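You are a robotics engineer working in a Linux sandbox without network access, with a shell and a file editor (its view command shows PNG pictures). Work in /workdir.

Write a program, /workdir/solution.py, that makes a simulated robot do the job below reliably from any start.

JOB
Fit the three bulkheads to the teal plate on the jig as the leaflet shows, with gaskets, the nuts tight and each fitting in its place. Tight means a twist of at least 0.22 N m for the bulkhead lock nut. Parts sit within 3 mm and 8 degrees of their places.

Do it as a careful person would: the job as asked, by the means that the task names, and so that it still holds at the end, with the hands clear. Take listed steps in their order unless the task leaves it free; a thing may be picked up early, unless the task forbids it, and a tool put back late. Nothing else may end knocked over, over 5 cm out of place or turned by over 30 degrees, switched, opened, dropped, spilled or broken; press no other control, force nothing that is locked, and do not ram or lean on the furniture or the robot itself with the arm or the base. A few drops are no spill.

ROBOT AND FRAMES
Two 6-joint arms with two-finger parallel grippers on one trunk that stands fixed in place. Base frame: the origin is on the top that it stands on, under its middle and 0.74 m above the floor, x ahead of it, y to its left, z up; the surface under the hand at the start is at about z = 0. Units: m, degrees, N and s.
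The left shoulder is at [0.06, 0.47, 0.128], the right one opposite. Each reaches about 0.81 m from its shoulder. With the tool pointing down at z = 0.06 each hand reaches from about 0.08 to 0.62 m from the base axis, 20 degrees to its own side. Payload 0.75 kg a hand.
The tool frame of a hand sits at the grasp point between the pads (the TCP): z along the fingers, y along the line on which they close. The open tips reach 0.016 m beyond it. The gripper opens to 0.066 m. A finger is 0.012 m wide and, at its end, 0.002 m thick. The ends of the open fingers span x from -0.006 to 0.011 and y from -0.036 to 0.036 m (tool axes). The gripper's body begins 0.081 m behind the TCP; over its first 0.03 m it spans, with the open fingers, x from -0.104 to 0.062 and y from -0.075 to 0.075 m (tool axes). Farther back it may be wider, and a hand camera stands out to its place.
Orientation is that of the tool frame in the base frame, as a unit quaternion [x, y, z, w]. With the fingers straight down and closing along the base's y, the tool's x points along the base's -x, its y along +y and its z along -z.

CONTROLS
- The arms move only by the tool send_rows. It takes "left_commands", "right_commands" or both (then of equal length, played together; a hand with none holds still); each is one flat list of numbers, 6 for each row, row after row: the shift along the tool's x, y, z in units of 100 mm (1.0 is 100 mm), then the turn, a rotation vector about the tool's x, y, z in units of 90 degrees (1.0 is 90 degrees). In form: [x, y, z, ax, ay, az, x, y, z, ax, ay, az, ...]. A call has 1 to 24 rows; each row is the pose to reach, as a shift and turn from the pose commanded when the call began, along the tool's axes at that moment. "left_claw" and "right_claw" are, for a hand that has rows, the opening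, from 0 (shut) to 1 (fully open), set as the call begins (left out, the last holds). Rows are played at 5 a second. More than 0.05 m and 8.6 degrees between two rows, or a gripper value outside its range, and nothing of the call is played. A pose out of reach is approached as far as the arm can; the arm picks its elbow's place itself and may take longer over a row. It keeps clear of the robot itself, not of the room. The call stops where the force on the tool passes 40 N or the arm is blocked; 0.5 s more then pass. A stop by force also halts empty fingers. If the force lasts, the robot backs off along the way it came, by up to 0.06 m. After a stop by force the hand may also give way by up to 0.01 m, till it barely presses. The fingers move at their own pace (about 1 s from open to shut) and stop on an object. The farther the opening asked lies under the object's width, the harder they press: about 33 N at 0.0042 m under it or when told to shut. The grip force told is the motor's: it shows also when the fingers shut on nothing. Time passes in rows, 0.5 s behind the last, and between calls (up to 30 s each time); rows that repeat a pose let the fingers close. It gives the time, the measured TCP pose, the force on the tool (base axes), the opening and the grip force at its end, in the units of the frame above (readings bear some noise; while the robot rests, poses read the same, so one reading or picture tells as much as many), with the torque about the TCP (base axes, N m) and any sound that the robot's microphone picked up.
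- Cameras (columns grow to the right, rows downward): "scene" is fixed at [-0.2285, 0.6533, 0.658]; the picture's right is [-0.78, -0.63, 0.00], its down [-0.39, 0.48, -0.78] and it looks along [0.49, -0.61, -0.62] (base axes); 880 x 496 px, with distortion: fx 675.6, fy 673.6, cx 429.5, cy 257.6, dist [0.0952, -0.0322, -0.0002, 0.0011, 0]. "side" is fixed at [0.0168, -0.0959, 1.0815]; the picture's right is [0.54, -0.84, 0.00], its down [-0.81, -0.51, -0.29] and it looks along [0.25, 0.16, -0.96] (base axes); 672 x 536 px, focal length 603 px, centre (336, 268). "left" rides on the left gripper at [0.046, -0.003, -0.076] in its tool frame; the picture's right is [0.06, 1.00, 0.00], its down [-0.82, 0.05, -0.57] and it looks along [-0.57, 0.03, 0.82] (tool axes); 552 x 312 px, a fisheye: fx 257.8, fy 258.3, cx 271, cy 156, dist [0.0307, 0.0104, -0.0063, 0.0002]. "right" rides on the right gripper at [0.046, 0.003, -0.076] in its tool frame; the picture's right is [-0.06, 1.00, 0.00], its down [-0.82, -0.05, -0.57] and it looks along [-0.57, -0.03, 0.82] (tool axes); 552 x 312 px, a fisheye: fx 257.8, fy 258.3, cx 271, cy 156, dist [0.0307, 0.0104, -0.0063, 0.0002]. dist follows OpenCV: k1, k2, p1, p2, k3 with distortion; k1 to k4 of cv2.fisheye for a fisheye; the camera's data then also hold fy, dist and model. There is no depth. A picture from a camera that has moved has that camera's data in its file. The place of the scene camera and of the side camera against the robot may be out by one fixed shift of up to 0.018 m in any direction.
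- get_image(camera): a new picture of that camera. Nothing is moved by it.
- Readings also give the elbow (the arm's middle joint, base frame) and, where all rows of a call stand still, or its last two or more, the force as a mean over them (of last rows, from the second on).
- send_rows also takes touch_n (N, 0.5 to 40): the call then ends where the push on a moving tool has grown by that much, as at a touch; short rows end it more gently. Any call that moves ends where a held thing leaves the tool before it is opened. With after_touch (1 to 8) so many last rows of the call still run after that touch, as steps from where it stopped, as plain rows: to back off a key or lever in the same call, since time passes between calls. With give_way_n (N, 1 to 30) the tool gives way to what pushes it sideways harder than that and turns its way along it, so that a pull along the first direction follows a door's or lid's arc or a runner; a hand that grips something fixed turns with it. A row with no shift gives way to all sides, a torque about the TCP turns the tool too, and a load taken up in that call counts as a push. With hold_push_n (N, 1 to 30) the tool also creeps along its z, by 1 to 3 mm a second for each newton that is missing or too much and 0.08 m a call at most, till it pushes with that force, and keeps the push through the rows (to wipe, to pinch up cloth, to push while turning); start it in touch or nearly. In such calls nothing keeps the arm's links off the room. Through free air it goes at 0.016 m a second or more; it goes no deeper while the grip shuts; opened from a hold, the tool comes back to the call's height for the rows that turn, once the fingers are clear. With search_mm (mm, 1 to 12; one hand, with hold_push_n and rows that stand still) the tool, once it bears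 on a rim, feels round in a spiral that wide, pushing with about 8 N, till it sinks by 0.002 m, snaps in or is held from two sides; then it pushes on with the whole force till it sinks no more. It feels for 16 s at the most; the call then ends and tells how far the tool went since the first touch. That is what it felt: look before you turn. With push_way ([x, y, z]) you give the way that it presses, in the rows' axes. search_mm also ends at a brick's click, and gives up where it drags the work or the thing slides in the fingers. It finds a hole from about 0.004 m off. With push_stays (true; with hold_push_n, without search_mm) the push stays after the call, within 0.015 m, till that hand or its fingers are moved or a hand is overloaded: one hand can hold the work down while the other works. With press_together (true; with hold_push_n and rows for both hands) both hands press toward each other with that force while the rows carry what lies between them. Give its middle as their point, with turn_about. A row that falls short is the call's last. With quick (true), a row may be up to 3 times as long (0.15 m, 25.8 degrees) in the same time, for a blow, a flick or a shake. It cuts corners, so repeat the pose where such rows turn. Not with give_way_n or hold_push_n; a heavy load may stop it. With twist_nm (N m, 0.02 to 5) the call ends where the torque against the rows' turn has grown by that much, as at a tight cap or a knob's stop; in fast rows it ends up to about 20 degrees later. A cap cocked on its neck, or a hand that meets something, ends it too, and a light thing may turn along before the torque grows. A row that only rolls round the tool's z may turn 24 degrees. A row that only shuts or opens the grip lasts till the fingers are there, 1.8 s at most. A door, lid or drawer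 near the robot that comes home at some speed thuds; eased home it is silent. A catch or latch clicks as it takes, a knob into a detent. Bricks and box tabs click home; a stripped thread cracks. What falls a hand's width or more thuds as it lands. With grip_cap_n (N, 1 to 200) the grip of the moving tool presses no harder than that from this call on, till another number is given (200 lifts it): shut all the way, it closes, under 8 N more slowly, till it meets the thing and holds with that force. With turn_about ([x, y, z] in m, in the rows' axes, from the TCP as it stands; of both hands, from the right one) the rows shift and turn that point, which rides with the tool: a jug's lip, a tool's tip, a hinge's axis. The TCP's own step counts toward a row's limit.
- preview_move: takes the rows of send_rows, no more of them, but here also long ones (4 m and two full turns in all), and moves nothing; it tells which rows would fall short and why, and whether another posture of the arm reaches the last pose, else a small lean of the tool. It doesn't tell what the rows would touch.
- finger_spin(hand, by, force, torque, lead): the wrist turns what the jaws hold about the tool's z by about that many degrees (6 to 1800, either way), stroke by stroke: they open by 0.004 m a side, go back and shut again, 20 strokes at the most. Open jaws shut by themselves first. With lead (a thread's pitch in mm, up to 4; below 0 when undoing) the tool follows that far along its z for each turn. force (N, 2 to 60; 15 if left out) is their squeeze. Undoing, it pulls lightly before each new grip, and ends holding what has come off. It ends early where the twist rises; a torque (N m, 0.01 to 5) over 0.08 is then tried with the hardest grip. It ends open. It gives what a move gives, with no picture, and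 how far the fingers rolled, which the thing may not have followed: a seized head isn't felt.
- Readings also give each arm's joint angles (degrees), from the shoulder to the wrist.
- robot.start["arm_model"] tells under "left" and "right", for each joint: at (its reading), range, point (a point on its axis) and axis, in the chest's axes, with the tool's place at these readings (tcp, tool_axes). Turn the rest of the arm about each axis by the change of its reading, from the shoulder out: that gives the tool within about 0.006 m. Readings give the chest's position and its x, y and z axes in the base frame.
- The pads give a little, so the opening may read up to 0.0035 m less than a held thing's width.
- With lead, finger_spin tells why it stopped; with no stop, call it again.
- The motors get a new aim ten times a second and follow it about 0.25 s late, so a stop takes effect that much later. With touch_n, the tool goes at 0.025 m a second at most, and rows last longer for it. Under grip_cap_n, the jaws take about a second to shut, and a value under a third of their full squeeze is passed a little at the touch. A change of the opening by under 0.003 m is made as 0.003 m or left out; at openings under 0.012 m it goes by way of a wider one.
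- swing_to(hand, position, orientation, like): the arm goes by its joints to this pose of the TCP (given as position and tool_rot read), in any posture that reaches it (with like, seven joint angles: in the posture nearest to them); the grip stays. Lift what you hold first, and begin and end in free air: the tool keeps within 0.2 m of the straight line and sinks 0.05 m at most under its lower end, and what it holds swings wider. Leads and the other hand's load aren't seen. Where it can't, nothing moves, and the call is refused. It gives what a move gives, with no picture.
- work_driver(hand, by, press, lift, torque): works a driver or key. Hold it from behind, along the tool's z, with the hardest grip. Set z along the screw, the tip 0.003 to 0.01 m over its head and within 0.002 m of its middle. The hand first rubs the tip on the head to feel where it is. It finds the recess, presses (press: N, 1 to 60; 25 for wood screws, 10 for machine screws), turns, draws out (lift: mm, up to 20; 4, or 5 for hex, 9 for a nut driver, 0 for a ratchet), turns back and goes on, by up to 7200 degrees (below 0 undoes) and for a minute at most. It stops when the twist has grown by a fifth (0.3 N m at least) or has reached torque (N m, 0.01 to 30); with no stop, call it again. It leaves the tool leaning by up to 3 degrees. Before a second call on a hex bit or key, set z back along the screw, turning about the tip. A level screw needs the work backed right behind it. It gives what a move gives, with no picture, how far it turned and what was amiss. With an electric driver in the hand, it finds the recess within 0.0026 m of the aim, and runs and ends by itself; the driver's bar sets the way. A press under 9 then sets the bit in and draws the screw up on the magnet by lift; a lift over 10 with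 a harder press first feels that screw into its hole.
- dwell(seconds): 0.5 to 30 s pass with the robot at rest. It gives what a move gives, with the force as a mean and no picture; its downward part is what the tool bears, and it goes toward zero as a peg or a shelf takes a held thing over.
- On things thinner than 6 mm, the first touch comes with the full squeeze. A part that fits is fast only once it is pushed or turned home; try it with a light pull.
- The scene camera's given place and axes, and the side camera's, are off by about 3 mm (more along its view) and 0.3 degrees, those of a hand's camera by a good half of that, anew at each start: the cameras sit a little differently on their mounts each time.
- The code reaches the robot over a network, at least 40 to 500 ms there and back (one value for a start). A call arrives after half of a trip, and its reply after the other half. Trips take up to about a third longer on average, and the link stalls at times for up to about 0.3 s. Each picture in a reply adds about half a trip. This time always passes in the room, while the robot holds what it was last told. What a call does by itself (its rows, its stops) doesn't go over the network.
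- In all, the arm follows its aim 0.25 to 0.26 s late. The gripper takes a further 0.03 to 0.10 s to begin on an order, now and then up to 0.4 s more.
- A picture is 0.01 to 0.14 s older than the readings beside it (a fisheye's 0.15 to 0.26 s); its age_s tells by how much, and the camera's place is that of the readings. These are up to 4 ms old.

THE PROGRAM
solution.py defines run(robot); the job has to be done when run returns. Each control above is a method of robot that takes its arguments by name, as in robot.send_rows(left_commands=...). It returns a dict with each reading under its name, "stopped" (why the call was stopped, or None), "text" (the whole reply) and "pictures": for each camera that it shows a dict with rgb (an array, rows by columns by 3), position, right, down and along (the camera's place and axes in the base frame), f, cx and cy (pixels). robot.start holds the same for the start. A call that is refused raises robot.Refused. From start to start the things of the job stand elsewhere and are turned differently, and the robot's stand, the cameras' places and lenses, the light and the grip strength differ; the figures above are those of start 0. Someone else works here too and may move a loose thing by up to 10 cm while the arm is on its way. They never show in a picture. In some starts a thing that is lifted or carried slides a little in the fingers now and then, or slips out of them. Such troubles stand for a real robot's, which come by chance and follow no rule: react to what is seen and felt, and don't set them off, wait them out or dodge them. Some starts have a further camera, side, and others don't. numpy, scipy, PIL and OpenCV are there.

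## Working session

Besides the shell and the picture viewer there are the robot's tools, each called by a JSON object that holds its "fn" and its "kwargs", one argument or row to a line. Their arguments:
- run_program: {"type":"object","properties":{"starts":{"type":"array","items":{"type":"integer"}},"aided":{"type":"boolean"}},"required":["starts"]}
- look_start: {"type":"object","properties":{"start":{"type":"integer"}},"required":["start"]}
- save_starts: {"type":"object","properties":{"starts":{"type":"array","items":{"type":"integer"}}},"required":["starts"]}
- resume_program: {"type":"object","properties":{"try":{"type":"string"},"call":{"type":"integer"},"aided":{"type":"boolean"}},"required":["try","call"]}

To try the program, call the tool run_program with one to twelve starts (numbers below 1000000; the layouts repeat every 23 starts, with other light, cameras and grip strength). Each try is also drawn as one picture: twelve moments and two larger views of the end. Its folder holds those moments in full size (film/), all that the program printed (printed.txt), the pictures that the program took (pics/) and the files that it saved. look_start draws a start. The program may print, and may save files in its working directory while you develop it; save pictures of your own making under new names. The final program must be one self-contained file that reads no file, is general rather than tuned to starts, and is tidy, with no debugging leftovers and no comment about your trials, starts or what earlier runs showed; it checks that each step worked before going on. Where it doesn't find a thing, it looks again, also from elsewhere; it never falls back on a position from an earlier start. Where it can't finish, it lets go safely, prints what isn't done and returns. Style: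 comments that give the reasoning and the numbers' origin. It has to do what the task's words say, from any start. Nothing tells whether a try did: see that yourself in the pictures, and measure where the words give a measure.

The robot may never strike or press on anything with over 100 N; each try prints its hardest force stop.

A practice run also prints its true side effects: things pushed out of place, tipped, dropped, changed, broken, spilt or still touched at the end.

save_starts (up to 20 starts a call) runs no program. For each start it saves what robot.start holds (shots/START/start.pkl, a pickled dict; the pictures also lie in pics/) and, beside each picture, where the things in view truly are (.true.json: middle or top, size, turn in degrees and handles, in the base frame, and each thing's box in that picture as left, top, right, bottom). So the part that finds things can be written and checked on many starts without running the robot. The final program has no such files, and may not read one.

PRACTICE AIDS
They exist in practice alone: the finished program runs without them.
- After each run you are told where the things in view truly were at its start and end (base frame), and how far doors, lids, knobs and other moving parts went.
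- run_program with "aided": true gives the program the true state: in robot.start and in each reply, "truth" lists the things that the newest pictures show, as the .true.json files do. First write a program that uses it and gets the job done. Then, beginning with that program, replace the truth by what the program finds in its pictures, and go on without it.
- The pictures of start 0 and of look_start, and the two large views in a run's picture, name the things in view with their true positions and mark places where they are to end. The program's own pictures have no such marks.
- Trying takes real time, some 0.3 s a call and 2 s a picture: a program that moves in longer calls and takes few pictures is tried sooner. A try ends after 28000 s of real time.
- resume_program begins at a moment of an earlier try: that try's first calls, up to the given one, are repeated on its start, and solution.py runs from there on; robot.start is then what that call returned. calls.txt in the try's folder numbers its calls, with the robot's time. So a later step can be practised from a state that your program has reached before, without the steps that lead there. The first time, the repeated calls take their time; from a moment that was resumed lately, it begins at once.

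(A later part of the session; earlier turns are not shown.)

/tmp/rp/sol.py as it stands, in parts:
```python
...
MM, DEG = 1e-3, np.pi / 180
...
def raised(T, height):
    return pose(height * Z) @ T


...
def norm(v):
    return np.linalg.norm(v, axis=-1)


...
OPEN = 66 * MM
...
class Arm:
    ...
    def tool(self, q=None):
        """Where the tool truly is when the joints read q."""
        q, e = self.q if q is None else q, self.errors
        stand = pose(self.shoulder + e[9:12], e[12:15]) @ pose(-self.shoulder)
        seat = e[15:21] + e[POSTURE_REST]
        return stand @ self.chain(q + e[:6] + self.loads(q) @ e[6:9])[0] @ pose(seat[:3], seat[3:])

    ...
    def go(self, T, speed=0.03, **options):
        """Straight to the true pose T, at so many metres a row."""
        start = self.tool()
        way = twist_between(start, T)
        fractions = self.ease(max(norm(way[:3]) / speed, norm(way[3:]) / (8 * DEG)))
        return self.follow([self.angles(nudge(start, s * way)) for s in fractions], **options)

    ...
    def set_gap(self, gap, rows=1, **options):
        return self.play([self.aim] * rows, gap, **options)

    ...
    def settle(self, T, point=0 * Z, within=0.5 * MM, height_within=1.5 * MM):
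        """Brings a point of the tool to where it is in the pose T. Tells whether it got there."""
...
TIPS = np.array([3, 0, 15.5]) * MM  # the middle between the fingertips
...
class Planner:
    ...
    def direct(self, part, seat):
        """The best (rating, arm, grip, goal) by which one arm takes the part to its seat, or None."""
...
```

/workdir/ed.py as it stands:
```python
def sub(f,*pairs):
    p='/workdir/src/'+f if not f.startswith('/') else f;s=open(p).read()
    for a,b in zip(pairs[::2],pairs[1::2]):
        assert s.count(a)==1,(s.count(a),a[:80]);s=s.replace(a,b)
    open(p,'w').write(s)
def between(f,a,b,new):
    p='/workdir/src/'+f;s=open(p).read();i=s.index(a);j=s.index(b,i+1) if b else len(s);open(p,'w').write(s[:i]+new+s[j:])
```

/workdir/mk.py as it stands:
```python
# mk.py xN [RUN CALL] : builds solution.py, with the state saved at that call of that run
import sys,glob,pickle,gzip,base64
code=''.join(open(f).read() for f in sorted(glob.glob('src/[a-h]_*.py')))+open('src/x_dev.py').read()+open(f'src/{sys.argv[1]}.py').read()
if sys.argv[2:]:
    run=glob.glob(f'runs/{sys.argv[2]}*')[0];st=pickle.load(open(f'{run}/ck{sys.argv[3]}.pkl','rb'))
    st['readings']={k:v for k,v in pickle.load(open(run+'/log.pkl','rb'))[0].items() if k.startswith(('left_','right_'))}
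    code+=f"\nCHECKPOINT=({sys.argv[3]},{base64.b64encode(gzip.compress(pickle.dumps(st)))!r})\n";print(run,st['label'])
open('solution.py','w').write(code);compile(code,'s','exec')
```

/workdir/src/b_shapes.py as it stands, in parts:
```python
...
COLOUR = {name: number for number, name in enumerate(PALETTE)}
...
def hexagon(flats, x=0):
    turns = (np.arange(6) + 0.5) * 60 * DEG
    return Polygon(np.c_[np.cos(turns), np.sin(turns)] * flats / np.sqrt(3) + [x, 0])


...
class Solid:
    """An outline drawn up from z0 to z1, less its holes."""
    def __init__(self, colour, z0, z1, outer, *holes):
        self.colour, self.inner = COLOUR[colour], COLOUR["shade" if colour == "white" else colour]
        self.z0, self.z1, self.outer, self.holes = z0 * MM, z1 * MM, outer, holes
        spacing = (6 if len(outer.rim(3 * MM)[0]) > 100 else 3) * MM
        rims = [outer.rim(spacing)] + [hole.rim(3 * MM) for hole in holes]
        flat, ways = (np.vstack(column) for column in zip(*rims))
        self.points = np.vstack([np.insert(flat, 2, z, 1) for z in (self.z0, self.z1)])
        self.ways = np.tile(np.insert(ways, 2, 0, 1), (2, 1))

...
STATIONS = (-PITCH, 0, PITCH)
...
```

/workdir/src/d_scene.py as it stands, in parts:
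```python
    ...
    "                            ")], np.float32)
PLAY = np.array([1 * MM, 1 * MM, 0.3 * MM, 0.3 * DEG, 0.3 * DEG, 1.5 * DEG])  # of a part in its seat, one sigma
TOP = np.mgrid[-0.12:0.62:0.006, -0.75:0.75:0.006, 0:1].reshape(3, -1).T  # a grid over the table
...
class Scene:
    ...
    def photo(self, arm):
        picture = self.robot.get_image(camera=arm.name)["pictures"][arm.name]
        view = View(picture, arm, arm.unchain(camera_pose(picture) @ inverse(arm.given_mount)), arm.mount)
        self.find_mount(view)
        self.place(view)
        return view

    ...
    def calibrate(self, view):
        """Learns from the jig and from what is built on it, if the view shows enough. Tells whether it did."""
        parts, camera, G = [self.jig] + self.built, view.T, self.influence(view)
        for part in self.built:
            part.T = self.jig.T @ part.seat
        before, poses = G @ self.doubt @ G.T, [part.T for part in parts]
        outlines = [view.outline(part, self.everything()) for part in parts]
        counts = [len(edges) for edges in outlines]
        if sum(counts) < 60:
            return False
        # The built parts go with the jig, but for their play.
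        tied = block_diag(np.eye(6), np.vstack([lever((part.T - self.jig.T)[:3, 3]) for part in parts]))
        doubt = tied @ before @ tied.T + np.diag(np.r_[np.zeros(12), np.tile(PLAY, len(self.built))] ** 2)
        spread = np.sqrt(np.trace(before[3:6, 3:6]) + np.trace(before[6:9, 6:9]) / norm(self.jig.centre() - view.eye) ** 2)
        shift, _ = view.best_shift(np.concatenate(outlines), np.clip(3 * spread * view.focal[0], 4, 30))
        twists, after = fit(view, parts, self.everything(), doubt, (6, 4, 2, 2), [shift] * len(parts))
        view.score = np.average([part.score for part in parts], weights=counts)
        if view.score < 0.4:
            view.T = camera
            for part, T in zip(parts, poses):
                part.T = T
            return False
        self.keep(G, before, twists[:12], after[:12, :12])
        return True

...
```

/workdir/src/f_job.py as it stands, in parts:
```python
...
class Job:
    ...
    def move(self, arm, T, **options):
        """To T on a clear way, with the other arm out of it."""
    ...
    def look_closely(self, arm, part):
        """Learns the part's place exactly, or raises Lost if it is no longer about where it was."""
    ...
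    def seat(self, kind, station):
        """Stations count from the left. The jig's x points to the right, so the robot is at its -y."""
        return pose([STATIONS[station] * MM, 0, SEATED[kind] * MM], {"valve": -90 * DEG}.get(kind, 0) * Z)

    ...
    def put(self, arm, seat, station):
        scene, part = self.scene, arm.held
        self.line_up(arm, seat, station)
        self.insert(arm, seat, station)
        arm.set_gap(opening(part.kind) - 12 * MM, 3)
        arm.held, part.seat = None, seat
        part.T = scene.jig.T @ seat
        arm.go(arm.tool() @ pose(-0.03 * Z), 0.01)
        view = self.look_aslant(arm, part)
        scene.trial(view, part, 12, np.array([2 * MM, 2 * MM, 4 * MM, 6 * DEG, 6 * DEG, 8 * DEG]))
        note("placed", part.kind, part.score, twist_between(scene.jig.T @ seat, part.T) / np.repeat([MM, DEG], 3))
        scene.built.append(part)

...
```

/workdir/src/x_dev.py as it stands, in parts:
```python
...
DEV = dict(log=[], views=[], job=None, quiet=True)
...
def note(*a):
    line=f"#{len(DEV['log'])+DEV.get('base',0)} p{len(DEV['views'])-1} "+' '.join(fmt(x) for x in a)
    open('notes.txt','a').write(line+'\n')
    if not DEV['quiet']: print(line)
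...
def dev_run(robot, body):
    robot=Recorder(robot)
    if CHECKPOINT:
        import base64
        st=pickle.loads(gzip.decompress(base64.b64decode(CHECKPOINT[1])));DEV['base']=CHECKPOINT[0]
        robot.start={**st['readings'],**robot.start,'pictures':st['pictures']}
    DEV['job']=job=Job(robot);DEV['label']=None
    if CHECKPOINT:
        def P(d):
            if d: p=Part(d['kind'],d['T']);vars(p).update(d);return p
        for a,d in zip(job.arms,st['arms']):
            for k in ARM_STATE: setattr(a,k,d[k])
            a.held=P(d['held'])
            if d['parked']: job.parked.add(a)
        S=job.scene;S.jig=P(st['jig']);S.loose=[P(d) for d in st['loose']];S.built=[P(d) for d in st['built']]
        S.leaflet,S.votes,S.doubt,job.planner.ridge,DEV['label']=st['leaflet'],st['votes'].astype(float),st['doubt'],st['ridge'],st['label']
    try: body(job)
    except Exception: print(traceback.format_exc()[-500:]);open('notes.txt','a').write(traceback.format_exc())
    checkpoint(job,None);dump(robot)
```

View /workdir/v/a.png

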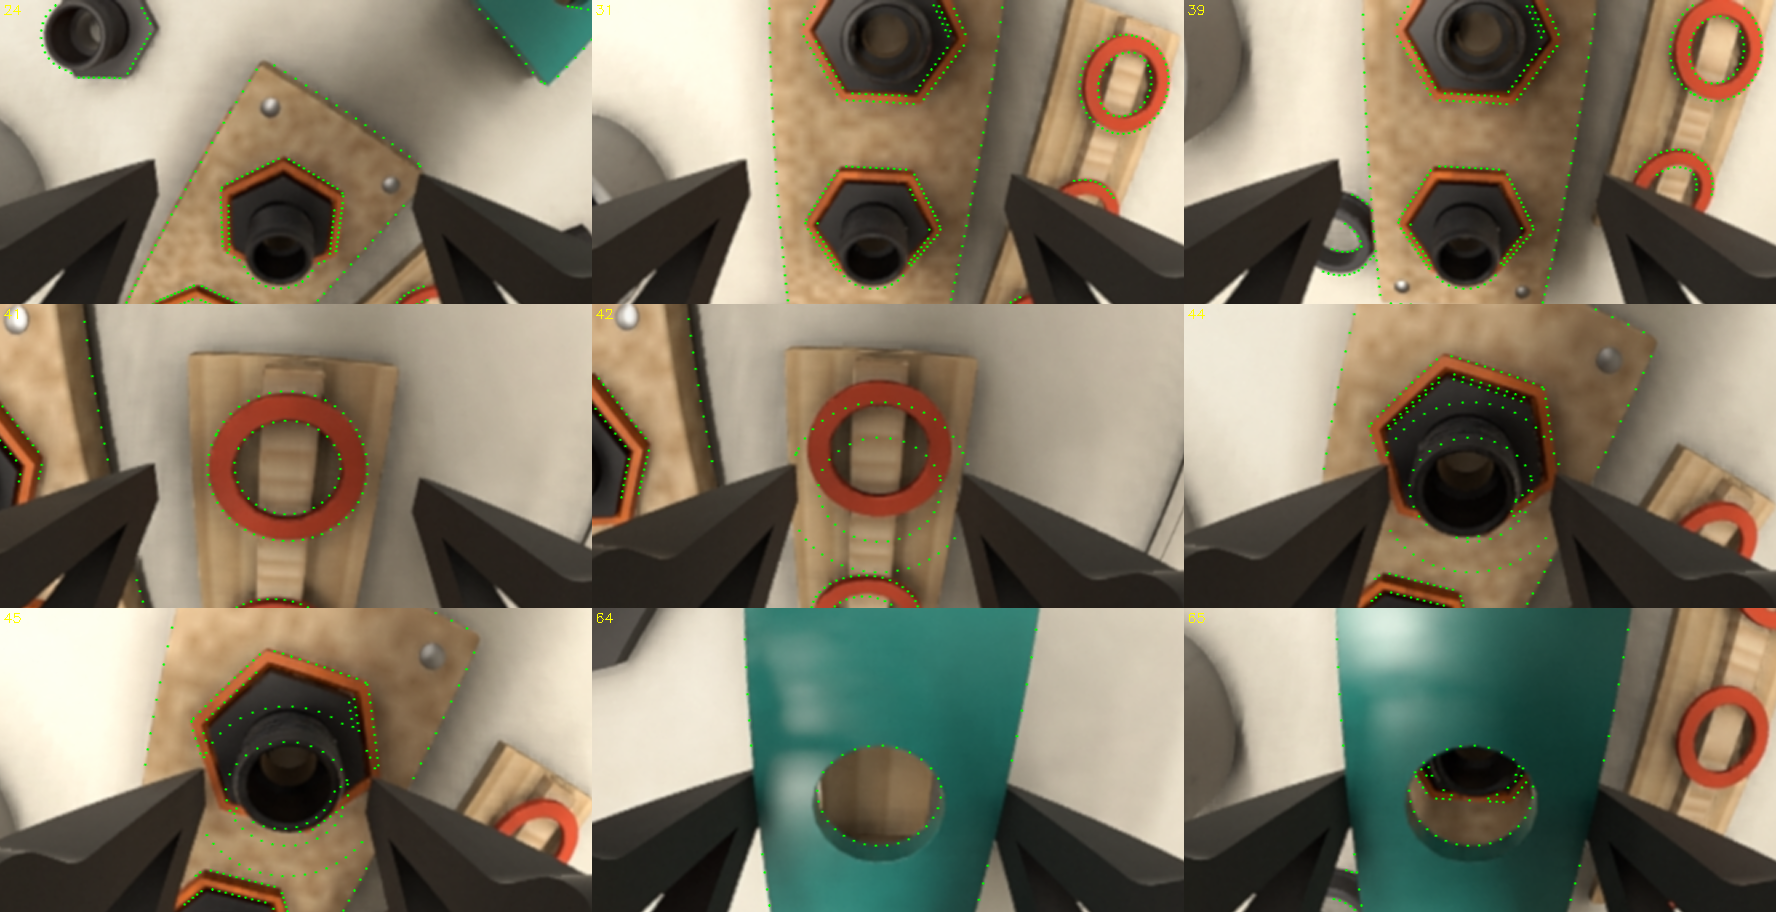

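```bash
cd /workdir && python - <<'E'
from ed import *
sub('b_shapes.py','''        self.colour, self.inner = COLOUR[colour], COLOUR["shade" if colour == "white" else colour]
''','''        # The inner walls of the valve and of the jig's pockets lie in deep shade.
        self.colour, self.inner = COLOUR[colour], COLOUR[dict(white="shade", orange="black").get(colour, colour)]
''')
sub('d_scene.py',"PLAY = np.array([1 * MM, 1 * MM,","PLAY = np.array([0.4 * MM, 0.4 * MM,","        if sum(counts) < 60:","        view.score = 0\n        if sum(counts) < 60:")
sub('f_job.py',"        arm.held, part.seat = None, seat\n","""        arm.held, part.seat = None, seat
        if part.kind == "bulkhead":  # no light gets into the gap round it
            scene.jig.solids = scene.jig.solids + [Solid("black", 18, 18.1, hexagon(46, STATIONS[station]))]
""","np.array([2 * MM, 2 * MM, 4 * MM, 6 * DEG, 6 * DEG, 8 * DEG])","np.array([0.8 * MM, 0.8 * MM, 4 * MM, 1 * DEG, 1 * DEG, 2 * DEG])")
sub('x_dev.py',"        S.leaflet,S.votes,","        S.jig.solids=S.jig.solids+[Solid('black',18,18.1,hexagon(46,x)) for x in STATIONS[:len(S.built)]]\n        S.leaflet,S.votes,")
E
cat > src/x7.py <<'E'
def tr(view,name='gasket'):
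    r=DEV['log'][view.call-1][2];c=view.arm.tool()[:3,3]
    t=[t for t in r.get('truth',[]) if name in t['name'] and 'board' not in t['name']]
    t=min(t,key=lambda t:norm(np.array(t['centre'])-c)) if t else None
    return t and (t['centre'],t['size'],t['tilt'])
def body(job):
    S=job.scene;part=max([p for p in S.loose if p.kind=='gasket'],key=lambda p:p.T[1,3])
    r,arm,grip,goal=job.planner.direct(part,S.jig.T@job.seat('gasket',0))
    job.move(arm,raised(part.T@grip,.04),gap=OPEN);job.look_closely(arm,part)
    for tips,gaps in ((0,(39,36,33)),(-3,(41,39,36))):
      for g in gaps:
        arm.go(raised(part.T@grip,.018),.01);job.look_closely(arm,part)
        T=raised(part.T@grip,tips*MM);arm.go(T,.01);arm.settle(T,TIPS,.7*MM,.7*MM);arm.set_gap(g*MM,5)
        note(tips,g,arm.gap*1e3,arm.reply[arm.name+'_finger_force'],(arm.tool()-T)[:3,3]*1e3);S.photo(arm)
        arm.go(raised(T,.008),.004);v=S.photo(arm);note(str(tr(v)))
        arm.go(T,.004);arm.set_gap(OPEN,3)
def run(robot): dev_run(robot,body)
E
python mk.py x7 014 127
```

```text
runs/014_start1 ('gasket', 0)
```

{"fn": "resume_program", "kwargs": {
  "try": "014_start1",
  "call": 127,
  "aided": true
}}

```text
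start 1: the program ran to its end; ended at 381 s after 67 calls; force stops 0; side effects: none; picture: runs/015_start1/film.png
truly, at the start (base frame, m): bulkhead plate middle [0.193, 0.333, 0.024], turned -95.0 degrees; small bulkhead middle [0.044, 0.118, 0.016], turned 116.0 degrees; bulkhead gasket middle [0.264, 0.078, 0.019], turned -94.0 degrees; small bulkhead middle [0.328, 0.153, 0.016], turned -93.0 degrees; bulkhead gasket middle [0.26, 0.008, 0.019], turned -94.0 degrees; small bulkhead middle [0.329, 0.301, 0.016], turned 3.0 degrees; bulkhead gasket middle [0.255, -0.062, 0.019], turned -94.0 degrees; drain valve middle [0.41, -0.297, 0.044], turned 104.0 degrees; overflow pipe middle [0.132, -0.359, 0.048], turned 140.0 degrees; return barb middle [0.281, -0.418, 0.037], turned -34.0 degrees; bulkhead lock nut middle [0.023, -0.265, 0.008], turned 172.0 degrees; bulkhead lock nut middle [0.09, -0.104, 0.008], turned 158.0 degrees; bulkhead lock nut middle [0.319, -0.207, 0.008], turned -73.0 degrees; bulkhead leaflet middle [0.487, 0.096, 0.133], turned -94.0 degrees; gasket board middle [0.26, 0.008, 0.009], turned -94.0 degrees; fitting board middle [0.225, -0.28, 0.014], turned -90.0 degrees
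truly, at the end (base frame, m): bulkhead plate middle [0.193, 0.333, 0.024], turned -95.0 degrees; small bulkhead middle [0.158, 0.0, 0.034], turned 90.0 degrees; bulkhead gasket middle [0.267, 0.076, 0.019], turned -93.0 degrees; small bulkhead middle [0.158, -0.085, 0.034], turned -150.0 degrees; bulkhead gasket middle [0.261, 0.006, 0.019], turned -94.0 degrees; small bulkhead middle [0.158, 0.084, 0.034], turned -30.0 degrees; bulkhead gasket middle [0.256, -0.064, 0.019], turned -94.0 degrees; drain valve middle [0.41, -0.297, 0.044], turned 104.0 degrees; overflow pipe middle [0.132, -0.359, 0.048], turned 140.0 degrees; return barb middle [0.281, -0.418, 0.037], turned -34.0 degrees; bulkhead lock nut middle [0.023, -0.265, 0.008], turned 172.0 degrees; bulkhead lock nut middle [0.09, -0.104, 0.008], turned 158.0 degrees; bulkhead lock nut middle [0.319, -0.207, 0.008], turned -73.0 degrees; gasket board middle [0.261, 0.006, 0.009], turned -94.0 degrees; bulkhead leaflet middle [0.487, 0.096, 0.133], turned -94.0 degrees; plate rest middle [0.193, 0.333, 0.01], turned -95.0 degrees
```

```bash
cd /workdir && ls runs | tail -2; cat runs/015*/notes.txt
```

```text
014_start1
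015_start1
#134 p1 0 39 39.00 0.70 [0.4 -0.4 0.3]
#137 p3 ([0.264, 0.078, 0.019], [0.044, 0.044, 0.004], 0)
#146 p4 0 36 36.20 1.30 [0.0 0.1 0.4]
#149 p6 ([0.265, 0.076, 0.024], [0.044, 0.044, 0.004], 0)
#155 p7 0 33 33.50 1.50 [-0.2 -0.1 -0.4]
#158 p9 ([0.265, 0.076, 0.028], [0.044, 0.044, 0.004], 0)
#166 p10 -3 41 41.30 0.60 [0.213 0.010 0.111]
#169 p12 ([0.265, 0.077, 0.023], [0.044, 0.044, 0.004], 0)
#176 p13 -3 39 39.30 1.00 [0.5 -0.3 -0.3]
#179 p15 ([0.266, 0.077, 0.019], [0.044, 0.044, 0.004], 0)
#189 p16 -3 36 36.20 1.90 [0.5 0.2 -0.4]
#192 p18 ([0.266, 0.075, 0.023], [0.044, 0.044, 0.004], 1)
```

```bash
cd /workdir && python show.py 015 2,3,5,6,8,9,11,12,14,15,17,18 1.9 4 160,30,400,175 r
```

```text
(no output)
```

View /workdir/v/a.png

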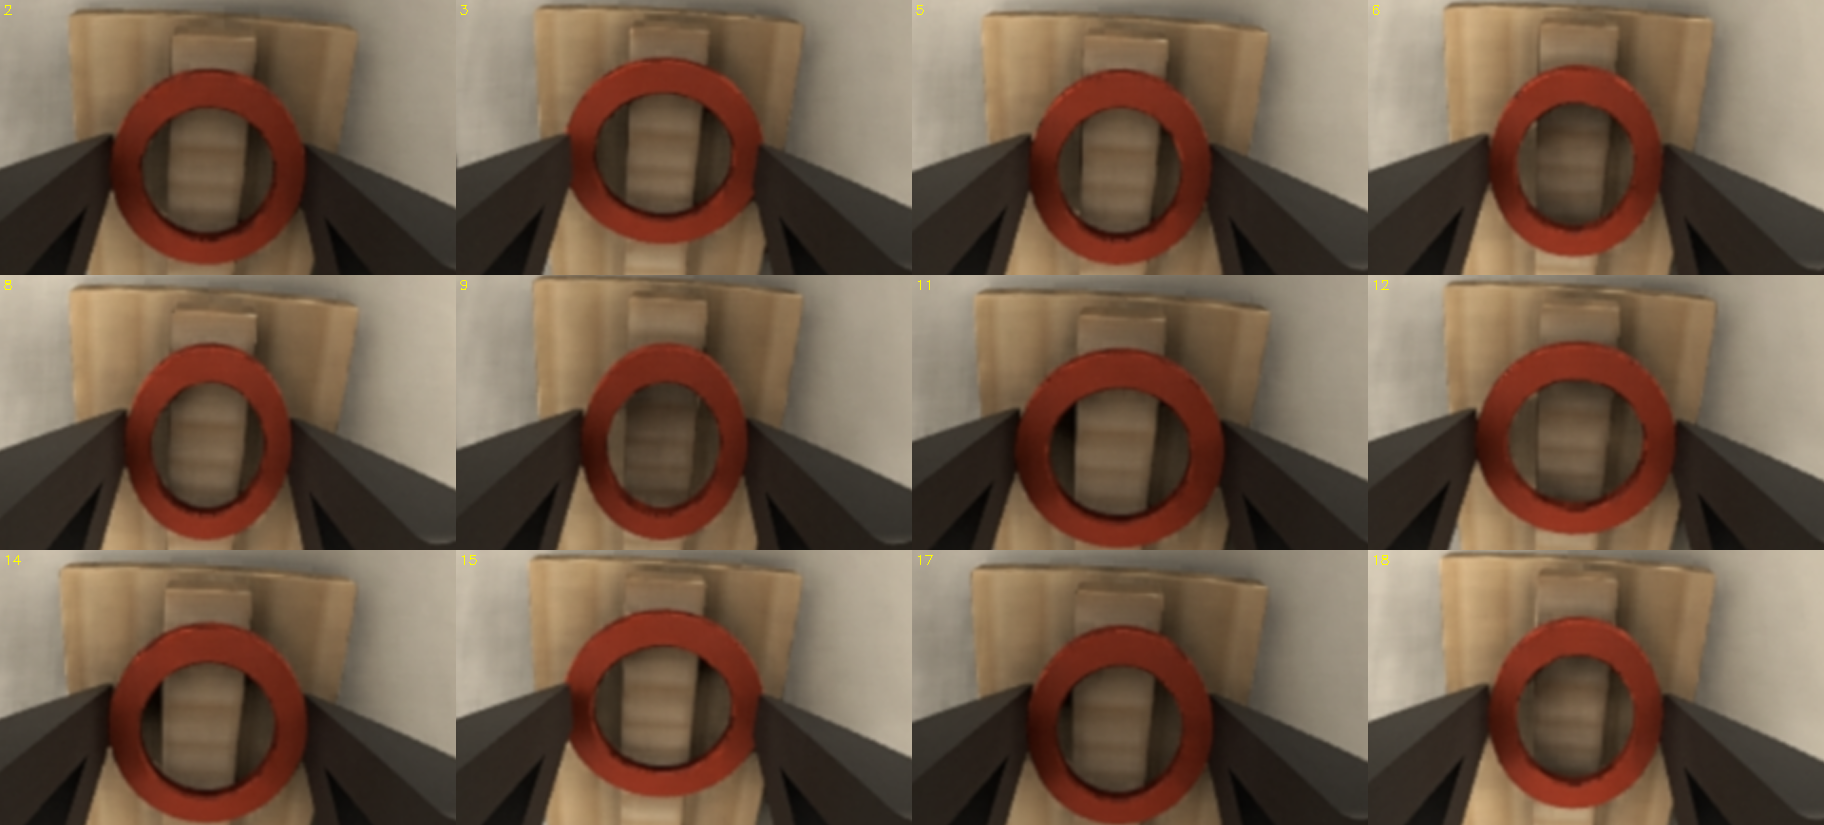

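```bash
cd /workdir && ls && wc -l src/*.py && cat src/a_arm.py
```

```text
an1.py
an2.py
an3.py
ba.py
cam.py
dev.py
ed.py
eng.py
explore2.py
fing.py
geo.py
kin.py
lay.py
mk.py
mk.sh
mont.py
o1.txt
o2.txt
ov.py
pics
plot.py
prof.pkl
prof.py
replay.py
runs
shots
show.py
solution.py
src
start0
t1.py
t2.py
t3.py
t4.py
t5.py
t6.py
t7.py
t8.py
t9.py
v
  312 src/a_arm.py
  168 src/b_shapes.py
  218 src/c_view.py
  349 src/d_scene.py
  164 src/e_plan.py
  257 src/f_job.py
   31 src/x1.py
   22 src/x2.py
   29 src/x3.py
   25 src/x4.py
    5 src/x5.py
   11 src/x6.py
   17 src/x7.py
   72 src/x_dev.py
 1680 total
from collections import namedtuple

import cv2
import numpy as np
from scipy.linalg import block_diag
from scipy.spatial import cKDTree
from scipy.spatial.transform import Rotation

MM, DEG = 1e-3, np.pi / 180
X, Y, Z = np.eye(3)


class Trouble(Exception):
    """A step did not work out."""


# ---------------------------------------------------------------- poses (4 x 4 matrices)

def pose(at=(0, 0, 0), turn=(0, 0, 0)):
    T = np.eye(4)
    T[:3, :3] = cv2.Rodrigues(np.asarray(turn, float))[0]
    T[:3, 3] = at
    return T


def inverse(T):
    return np.linalg.inv(T)


def apply(T, points):
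    return np.asarray(points) @ T[:3, :3].T + T[:3, 3]


def nudge(T, twist):
    """T shifted by twist[:3] and turned about its own origin by twist[3:], in the outer axes."""
    moved = pose(turn=twist[3:]) @ T
    moved[:3, 3] = T[:3, 3] + twist[:3]
    return moved


def twist_between(A, B):
    return np.r_[B[:3, 3] - A[:3, 3], Rotation.from_matrix(B[:3, :3] @ A[:3, :3].T).as_rotvec()]


def lever(offset):
    """Turns the twist of a body into its twist about a point that lies so far from its origin."""
    L = np.eye(6)
    L[:3, 3:] = np.cross(np.eye(3), offset).T
    return L


def raised(T, height):
    return pose(height * Z) @ T


def pointing_down(at, heading=0.0, lean=0.0):
    """Tool pose whose camera looks toward the heading; a lean tips the fingers that way too."""
    return pose(at, heading * Z) @ pose(turn=(np.pi - lean) * Y)


def norm(v):
    return np.linalg.norm(v, axis=-1)


def unit(v):
    return v / np.maximum(norm(v), 1e-12)[..., None]


# ---------------------------------------------------------------- the arms

# Links and joint ranges as in robot.start["arm_model"], the ranges less a few degrees.
UPPER, FOREARM, HAND = np.array([0.05955, 0, 0.3]), 0.3, 0.1997
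FLANGE = pose(turn=90 * DEG * Y)
LOWEST, HIGHEST = np.array([[-165, -95, 5, -100, 12, -165], [165, 66, 172, 100, 120, 165]]) * DEG
STRETCH = 0.592  # shoulder to wrist at most; the arm is straight, and singular, at 0.606
OPEN = 66 * MM
# What the true tool may differ by from the readings (one sigma): joint zeros, sag of the three
# pitch joints, the stand of the arm, the seat of the hand, and a rest that is new in each posture.
ARM_DOUBT = np.r_[np.array([0.7, 0.7, 0.7, 1.5, 1.5, 2.0]) * DEG, [0.4 * DEG] * 3,
                  [1.5 * MM] * 3, [0.15 * DEG] * 3, [1.0 * MM] * 3, [0.2 * DEG] * 3,
                  [0.4 * MM] * 3, [0.08 * DEG] * 3]
POSTURE_REST = slice(21, 27)


class Arm:
    """Kinematics of one arm with their calibration, and moves that allow for joint friction."""

    def __init__(self, robot, name):
        self.robot, self.name = robot, name
        self.side = 1 if name == "left" else -1
        self.shoulder = np.array([0.06, 0.47 * self.side, 0.128])
        self.errors = np.zeros(len(ARM_DOUBT))
        self.extra_lag = np.zeros((2, 6))  # learnt on the spot, for falling and rising angles
        self.held, self.hold = None, None  # the part in the fingers, and its pose in the tool frame
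        self.read(robot.start)
        self.aim, self.aim_known = self.q.copy(), False

    def chain(self, q):
        """Pose of the TCP as the robot reckons it at the joint angles q, and its Jacobian."""
        s = self.side
        links = ((-s * Z, q[0], 0 * X), (Y, q[1], UPPER), (Y, q[2] - 90 * DEG, FOREARM * X),
                 (-s * X, q[3], 0 * X), (Y, q[4], HAND * X), (-s * X, q[5], 0 * X))
        T, axes, pivots = pose(self.shoulder), [], []
        for axis, angle, link in links:
            axes.append(T[:3, :3] @ axis)
            pivots.append(T[:3, 3])
            T = T @ pose(turn=axis * angle)
            T[:3, 3] += T[:3, :3] @ link
        return T @ FLANGE, np.c_[np.cross(axes, T[:3, 3] - pivots), axes].T

    def unchain(self, T):
        """The inverse of chain, with the elbow up and the wrist bent down."""
        x, y, h = T[:3, 3] - HAND * T[:3, 2] - self.shoulder
        heading = np.arctan2(y, x)
        upper, fore = self.elbow_angles(np.hypot(x, y), h)
        M = pose(turn=(90 * DEG - upper - fore) * Y) @ pose(turn=-heading * Z) @ T @ FLANGE.T
        s = -self.side
        return np.array([s * heading, upper, fore, s * np.arctan2(M[1, 0], -M[2, 0]),
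                         np.arccos(np.clip(M[0, 0], -1, 1)), s * np.arctan2(M[0, 1], M[0, 2])])

    @staticmethod
    def elbow_angles(out, up):
        """Shoulder and elbow angle that put the wrist so far out and up from the shoulder."""
        d, a, b = np.hypot(out, up), norm(UPPER), FOREARM
        inner = np.arccos(np.clip(np.array([(a * a - b * b + d * d) / a, (b * b - a * a + d * d) / b]) / (2 * d), -1, 1))
        upper = np.arctan2(out, up) - inner[0] - np.arctan2(UPPER[0], UPPER[2])
        return upper, np.arctan2(out, up) + inner[1] - upper

    @staticmethod
    def wrist(q):
        """How far out and up from the shoulder the wrist is."""
        out, _, up = apply(pose(turn=q[1] * Y), UPPER + apply(pose(turn=q[2] * Y), FOREARM * Z))
        return np.array([out, up])

    @staticmethod
    def loads(q):
        """Gravity's moment on shoulder, elbow and wrist pitch, each about 1 when held out level."""
        fore, hand = np.sin(q[1] + q[2]), np.sin(q[1] + q[2] + q[4])
        return np.array([[0, np.sin(q[1] + 0.2) + 0.6 * fore, 0, 0, 0, 0], [0, 0, fore, 0, 0, 0], [0, 0, 0, 0, 2 * hand, 0]]).T

    def tool(self, q=None):
        """Where the tool truly is when the joints read q."""
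        q, e = self.q if q is None else q, self.errors
        stand = pose(self.shoulder + e[9:12], e[12:15]) @ pose(-self.shoulder)
        seat = e[15:21] + e[POSTURE_REST]
        return stand @ self.chain(q + e[:6] + self.loads(q) @ e[6:9])[0] @ pose(seat[:3], seat[3:])

    def sensitivity(self, q):
        """The twist of the true tool for a change of each of the errors."""
        T, J = self.chain(q)
        seat = block_diag(T[:3, :3], T[:3, :3])
        return np.c_[J, J @ self.loads(q), lever(T[:3, 3] - self.shoulder), seat, seat]

    def angles(self, T):
        """The readings at which the tool truly is at T."""
        q = self.unchain(T)
        for _ in range(3):
            q = self.unchain(self.chain(q)[0] @ inverse(self.tool(q)) @ T)
        return q

    def reaches(self, T):
        q = self.unchain(T)
        return bool(np.all((LOWEST < q) & (q < HIGHEST)) and norm(self.wrist(q)) < STRETCH and self.wrist(q)[0] > 0.11)

    def read(self, reply):
        # The angles come in steps of 0.1 degrees; the position is five times finer and refines them.
        q = np.delete(reply[self.name + "_joint angles"], 2) * DEG
        T, J = self.chain(q)
        self.q = q + np.linalg.pinv(J[:3]) @ (reply[self.name + "_position"] - T[:3, 3])
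        self.gap, self.reply = reply[self.name + "_finger_gap"], reply

    def dead_band(self, q):
        """Middle and half width of the lead over a joint within which it stands still.

        Measured by coming to one posture from both sides; the shoulder's grows with the reach."""
        out = self.wrist(q)[0]
        return (np.array([0, 0.22 - 3.35 * out, -0.38, 0, 0, 0]) * DEG,
                np.array([0.17, 0.5 + 1.5 * out, 0.42, 0.19, 0.28, 0.2]) * DEG)

    def play(self, aims, gap=None, **options):
        """Sends joint aims as rows. Tells whether all were played."""
        rows, last = [], self.aim
        for aim in aims:  # rows may be 50 mm and 8.6 degrees apart
            step = twist_between(self.chain(last)[0], self.chain(aim)[0])
            pieces = int(max(norm(step[:3]) / 0.045, norm(step[3:]) / (8 * DEG))) + 1
            rows += list(np.linspace(last, aim, pieces + 1)[1:])
            last = aim
        if gap is not None:
            options[self.name + "_claw"] = float(np.clip(gap / OPEN, 0, 1))
        for batch in np.array_split(rows, -(-len(rows) // 22)):  # 22 rows stay under half a turn
            start = inverse(self.chain(self.aim)[0])
            steps = [twist_between(np.eye(4), start @ self.chain(q)[0]) for q in batch]
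            commands = (np.array(steps) / np.repeat([0.1, 90 * DEG], 3)).ravel().tolist()
            reply = self.robot.send_rows(**{self.name + "_commands": commands}, **options)
            self.aim = batch[-1]
            if not self.absorb(reply, reply["stopped"] or "out of reach" in reply["text"]):
                return False
        return True

    def absorb(self, reply, aim_lost):
        """Takes a reply in. Where the robot chose the aim itself, it lies about at the readings."""
        self.read(reply)
        if aim_lost:
            self.aim, self.aim_known = self.q + self.dead_band(self.q)[0], False
        return not aim_lost

    def follow(self, path, **options):
        """Moves along joint angles, leading each joint by its friction.

        The last row takes the lead back, or the joints would creep on."""
        aims, last, way = [], self.q, np.zeros(6)
        for q in path:
            way = np.where(abs(q - last) > 1e-5, np.sign(q - last), way)
            middle, half = self.dead_band(q)
            aims.append(q + middle + way * (half + np.where(way > 0, self.extra_lag[1], self.extra_lag[0])))
            last = q
        return self.play(aims + [aims[-1], last + middle], **options)

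    @staticmethod
    def ease(length):
        """Fractions of a way that is so many rows long at full speed, with a soft start and end."""
        t = np.linspace(0, 1, int(1.4 * length) + 2)[1:]
        return 0.2 * t + 0.8 * t * t * (3 - 2 * t)

    def go(self, T, speed=0.03, **options):
        """Straight to the true pose T, at so many metres a row."""
        start = self.tool()
        way = twist_between(start, T)
        fractions = self.ease(max(norm(way[:3]) / speed, norm(way[3:]) / (8 * DEG)))
        return self.follow([self.angles(nudge(start, s * way)) for s in fractions], **options)

    def anchor(self):
        """Makes the aim known again: rows are relative to it, but swing_to is absolute."""
        aim = self.q + self.dead_band(self.q)[0]
        T = self.chain(aim)[0]
        self.read(self.robot.swing_to(hand=self.name, position=T[:3, 3].tolist(),
                                      orientation=Rotation.from_matrix(T[:3, :3]).as_quat().tolist(),
                                      like=np.insert(aim / DEG, 2, 0).tolist()))
        self.aim, self.aim_known = aim, True

    def route(self, T, height, reach):
        """Joint angles to T in three legs: up to the TCP height, in to the reach and round the waist, and down."""
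        def polar(q):
            return np.r_[q[0], self.wrist(q), q[3], q[1] + q[2] + q[4], q[5]]

        def joints(p):
            upper, fore = self.elbow_angles(p[1], p[2])
            return np.array([p[0], upper, fore, p[3], p[4] - upper - fore, p[5]])

        def leg(*corners):
            path = []
            for a, b in zip(corners, corners[1:]):
                rows = max(abs(b - a) / [0.035 / a[1], 0.035, 0.035, 6 * DEG, 6 * DEG, 9 * DEG])
                path += [joints(a + s * (b - a)) for s in self.ease(rows)] if rows > 0.03 else []
            return path

        def lifted(p, z):
            return np.r_[p[:2], max(p[2], min(p[2] + height - z, np.sqrt(max(STRETCH ** 2 - p[1] ** 2, 0)))), p[3:]]

        ends = [(polar(self.q), self.tool()[2, 3]), (polar(self.angles(T)), T[2, 3])]
        ups = [p[2] + max(height - z, 0) for p, z in ends]
        out = min(ends[0][0][1], ends[1][0][1], np.sqrt(STRETCH ** 2 - max(ups) ** 2), reach)
        first, last = (lifted(p, z) for p, z in ends)
        return (leg(ends[0][0], first),
                leg(first, np.r_[first[0], out, max(ups), first[3:]], np.r_[last[0], out, max(ups), last[3:]], last),
                leg(last, ends[1][0]))

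    def travel(self, route, **options):
        up, over, down = route
        self.extra_lag[:] = 0
        if up and not self.follow(up, **options):
            return False
        if not self.aim_known:
            self.anchor()
        return self.follow(over + down or [self.q], **options)

    def set_gap(self, gap, rows=1, **options):
        return self.play([self.aim] * rows, gap, **options)

    def correct(self, T, point, height_too=True, **options):
        """One fine step toward T, exact for a point of the tool.

        The elbow is left alone, as it sticks most: waist and wrist pitch steer sideways, the
        shoulder sets the height and the last joint the heading."""
        now = self.tool()
        way = twist_between(now @ pose(point), T @ pose(point))
        J = lever(now[:3, :3] @ point) @ self.chain(self.q)[1]
        joints, axes = ([0, 4, 5, 1], [0, 1, 5, 2]) if height_too else ([0, 4, 5], [0, 1, 5])
        step = np.zeros(6)
        step[joints] = np.linalg.solve(J[np.ix_(axes, joints)], way[axes])
        step[abs(step) < np.array([0.012, 0, 0, 0, 0.03, 0.2]) * DEG] = 0
        return self.step(step, **options)

    def step(self, step, **options):
        goal = self.q + step
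        done = self.follow([self.q + s * step for s in self.ease(abs(step).max() / DEG)], **options)
        for j in np.nonzero(step)[0]:
            lag = self.extra_lag[int(step[j] > 0)]
            lag[j] = np.clip(lag[j] + 0.6 * np.sign(step[j]) * (goal - self.q)[j], -0.3 * DEG, 0.4 * DEG)
        return done

    def settle(self, T, point=0 * Z, within=0.5 * MM, height_within=1.5 * MM):
        """Brings a point of the tool to where it is in the pose T. Tells whether it got there."""
        for _ in range(12):
            way = twist_between(self.tool() @ pose(point), T @ pose(point))
            if norm(way[3:5]) > 1.1 * DEG or norm(way[:2]) > 4 * MM or abs(way[2]) > max(3 * MM, height_within):
                self.step(self.angles(T) - self.q)
            elif norm(way[:2]) > within or abs(way[2]) > height_within or abs(way[5]) > 0.5 * DEG:
                self.correct(T, point, abs(way[2]) > 0.7 * height_within)
            else:
                return True
        return False
```

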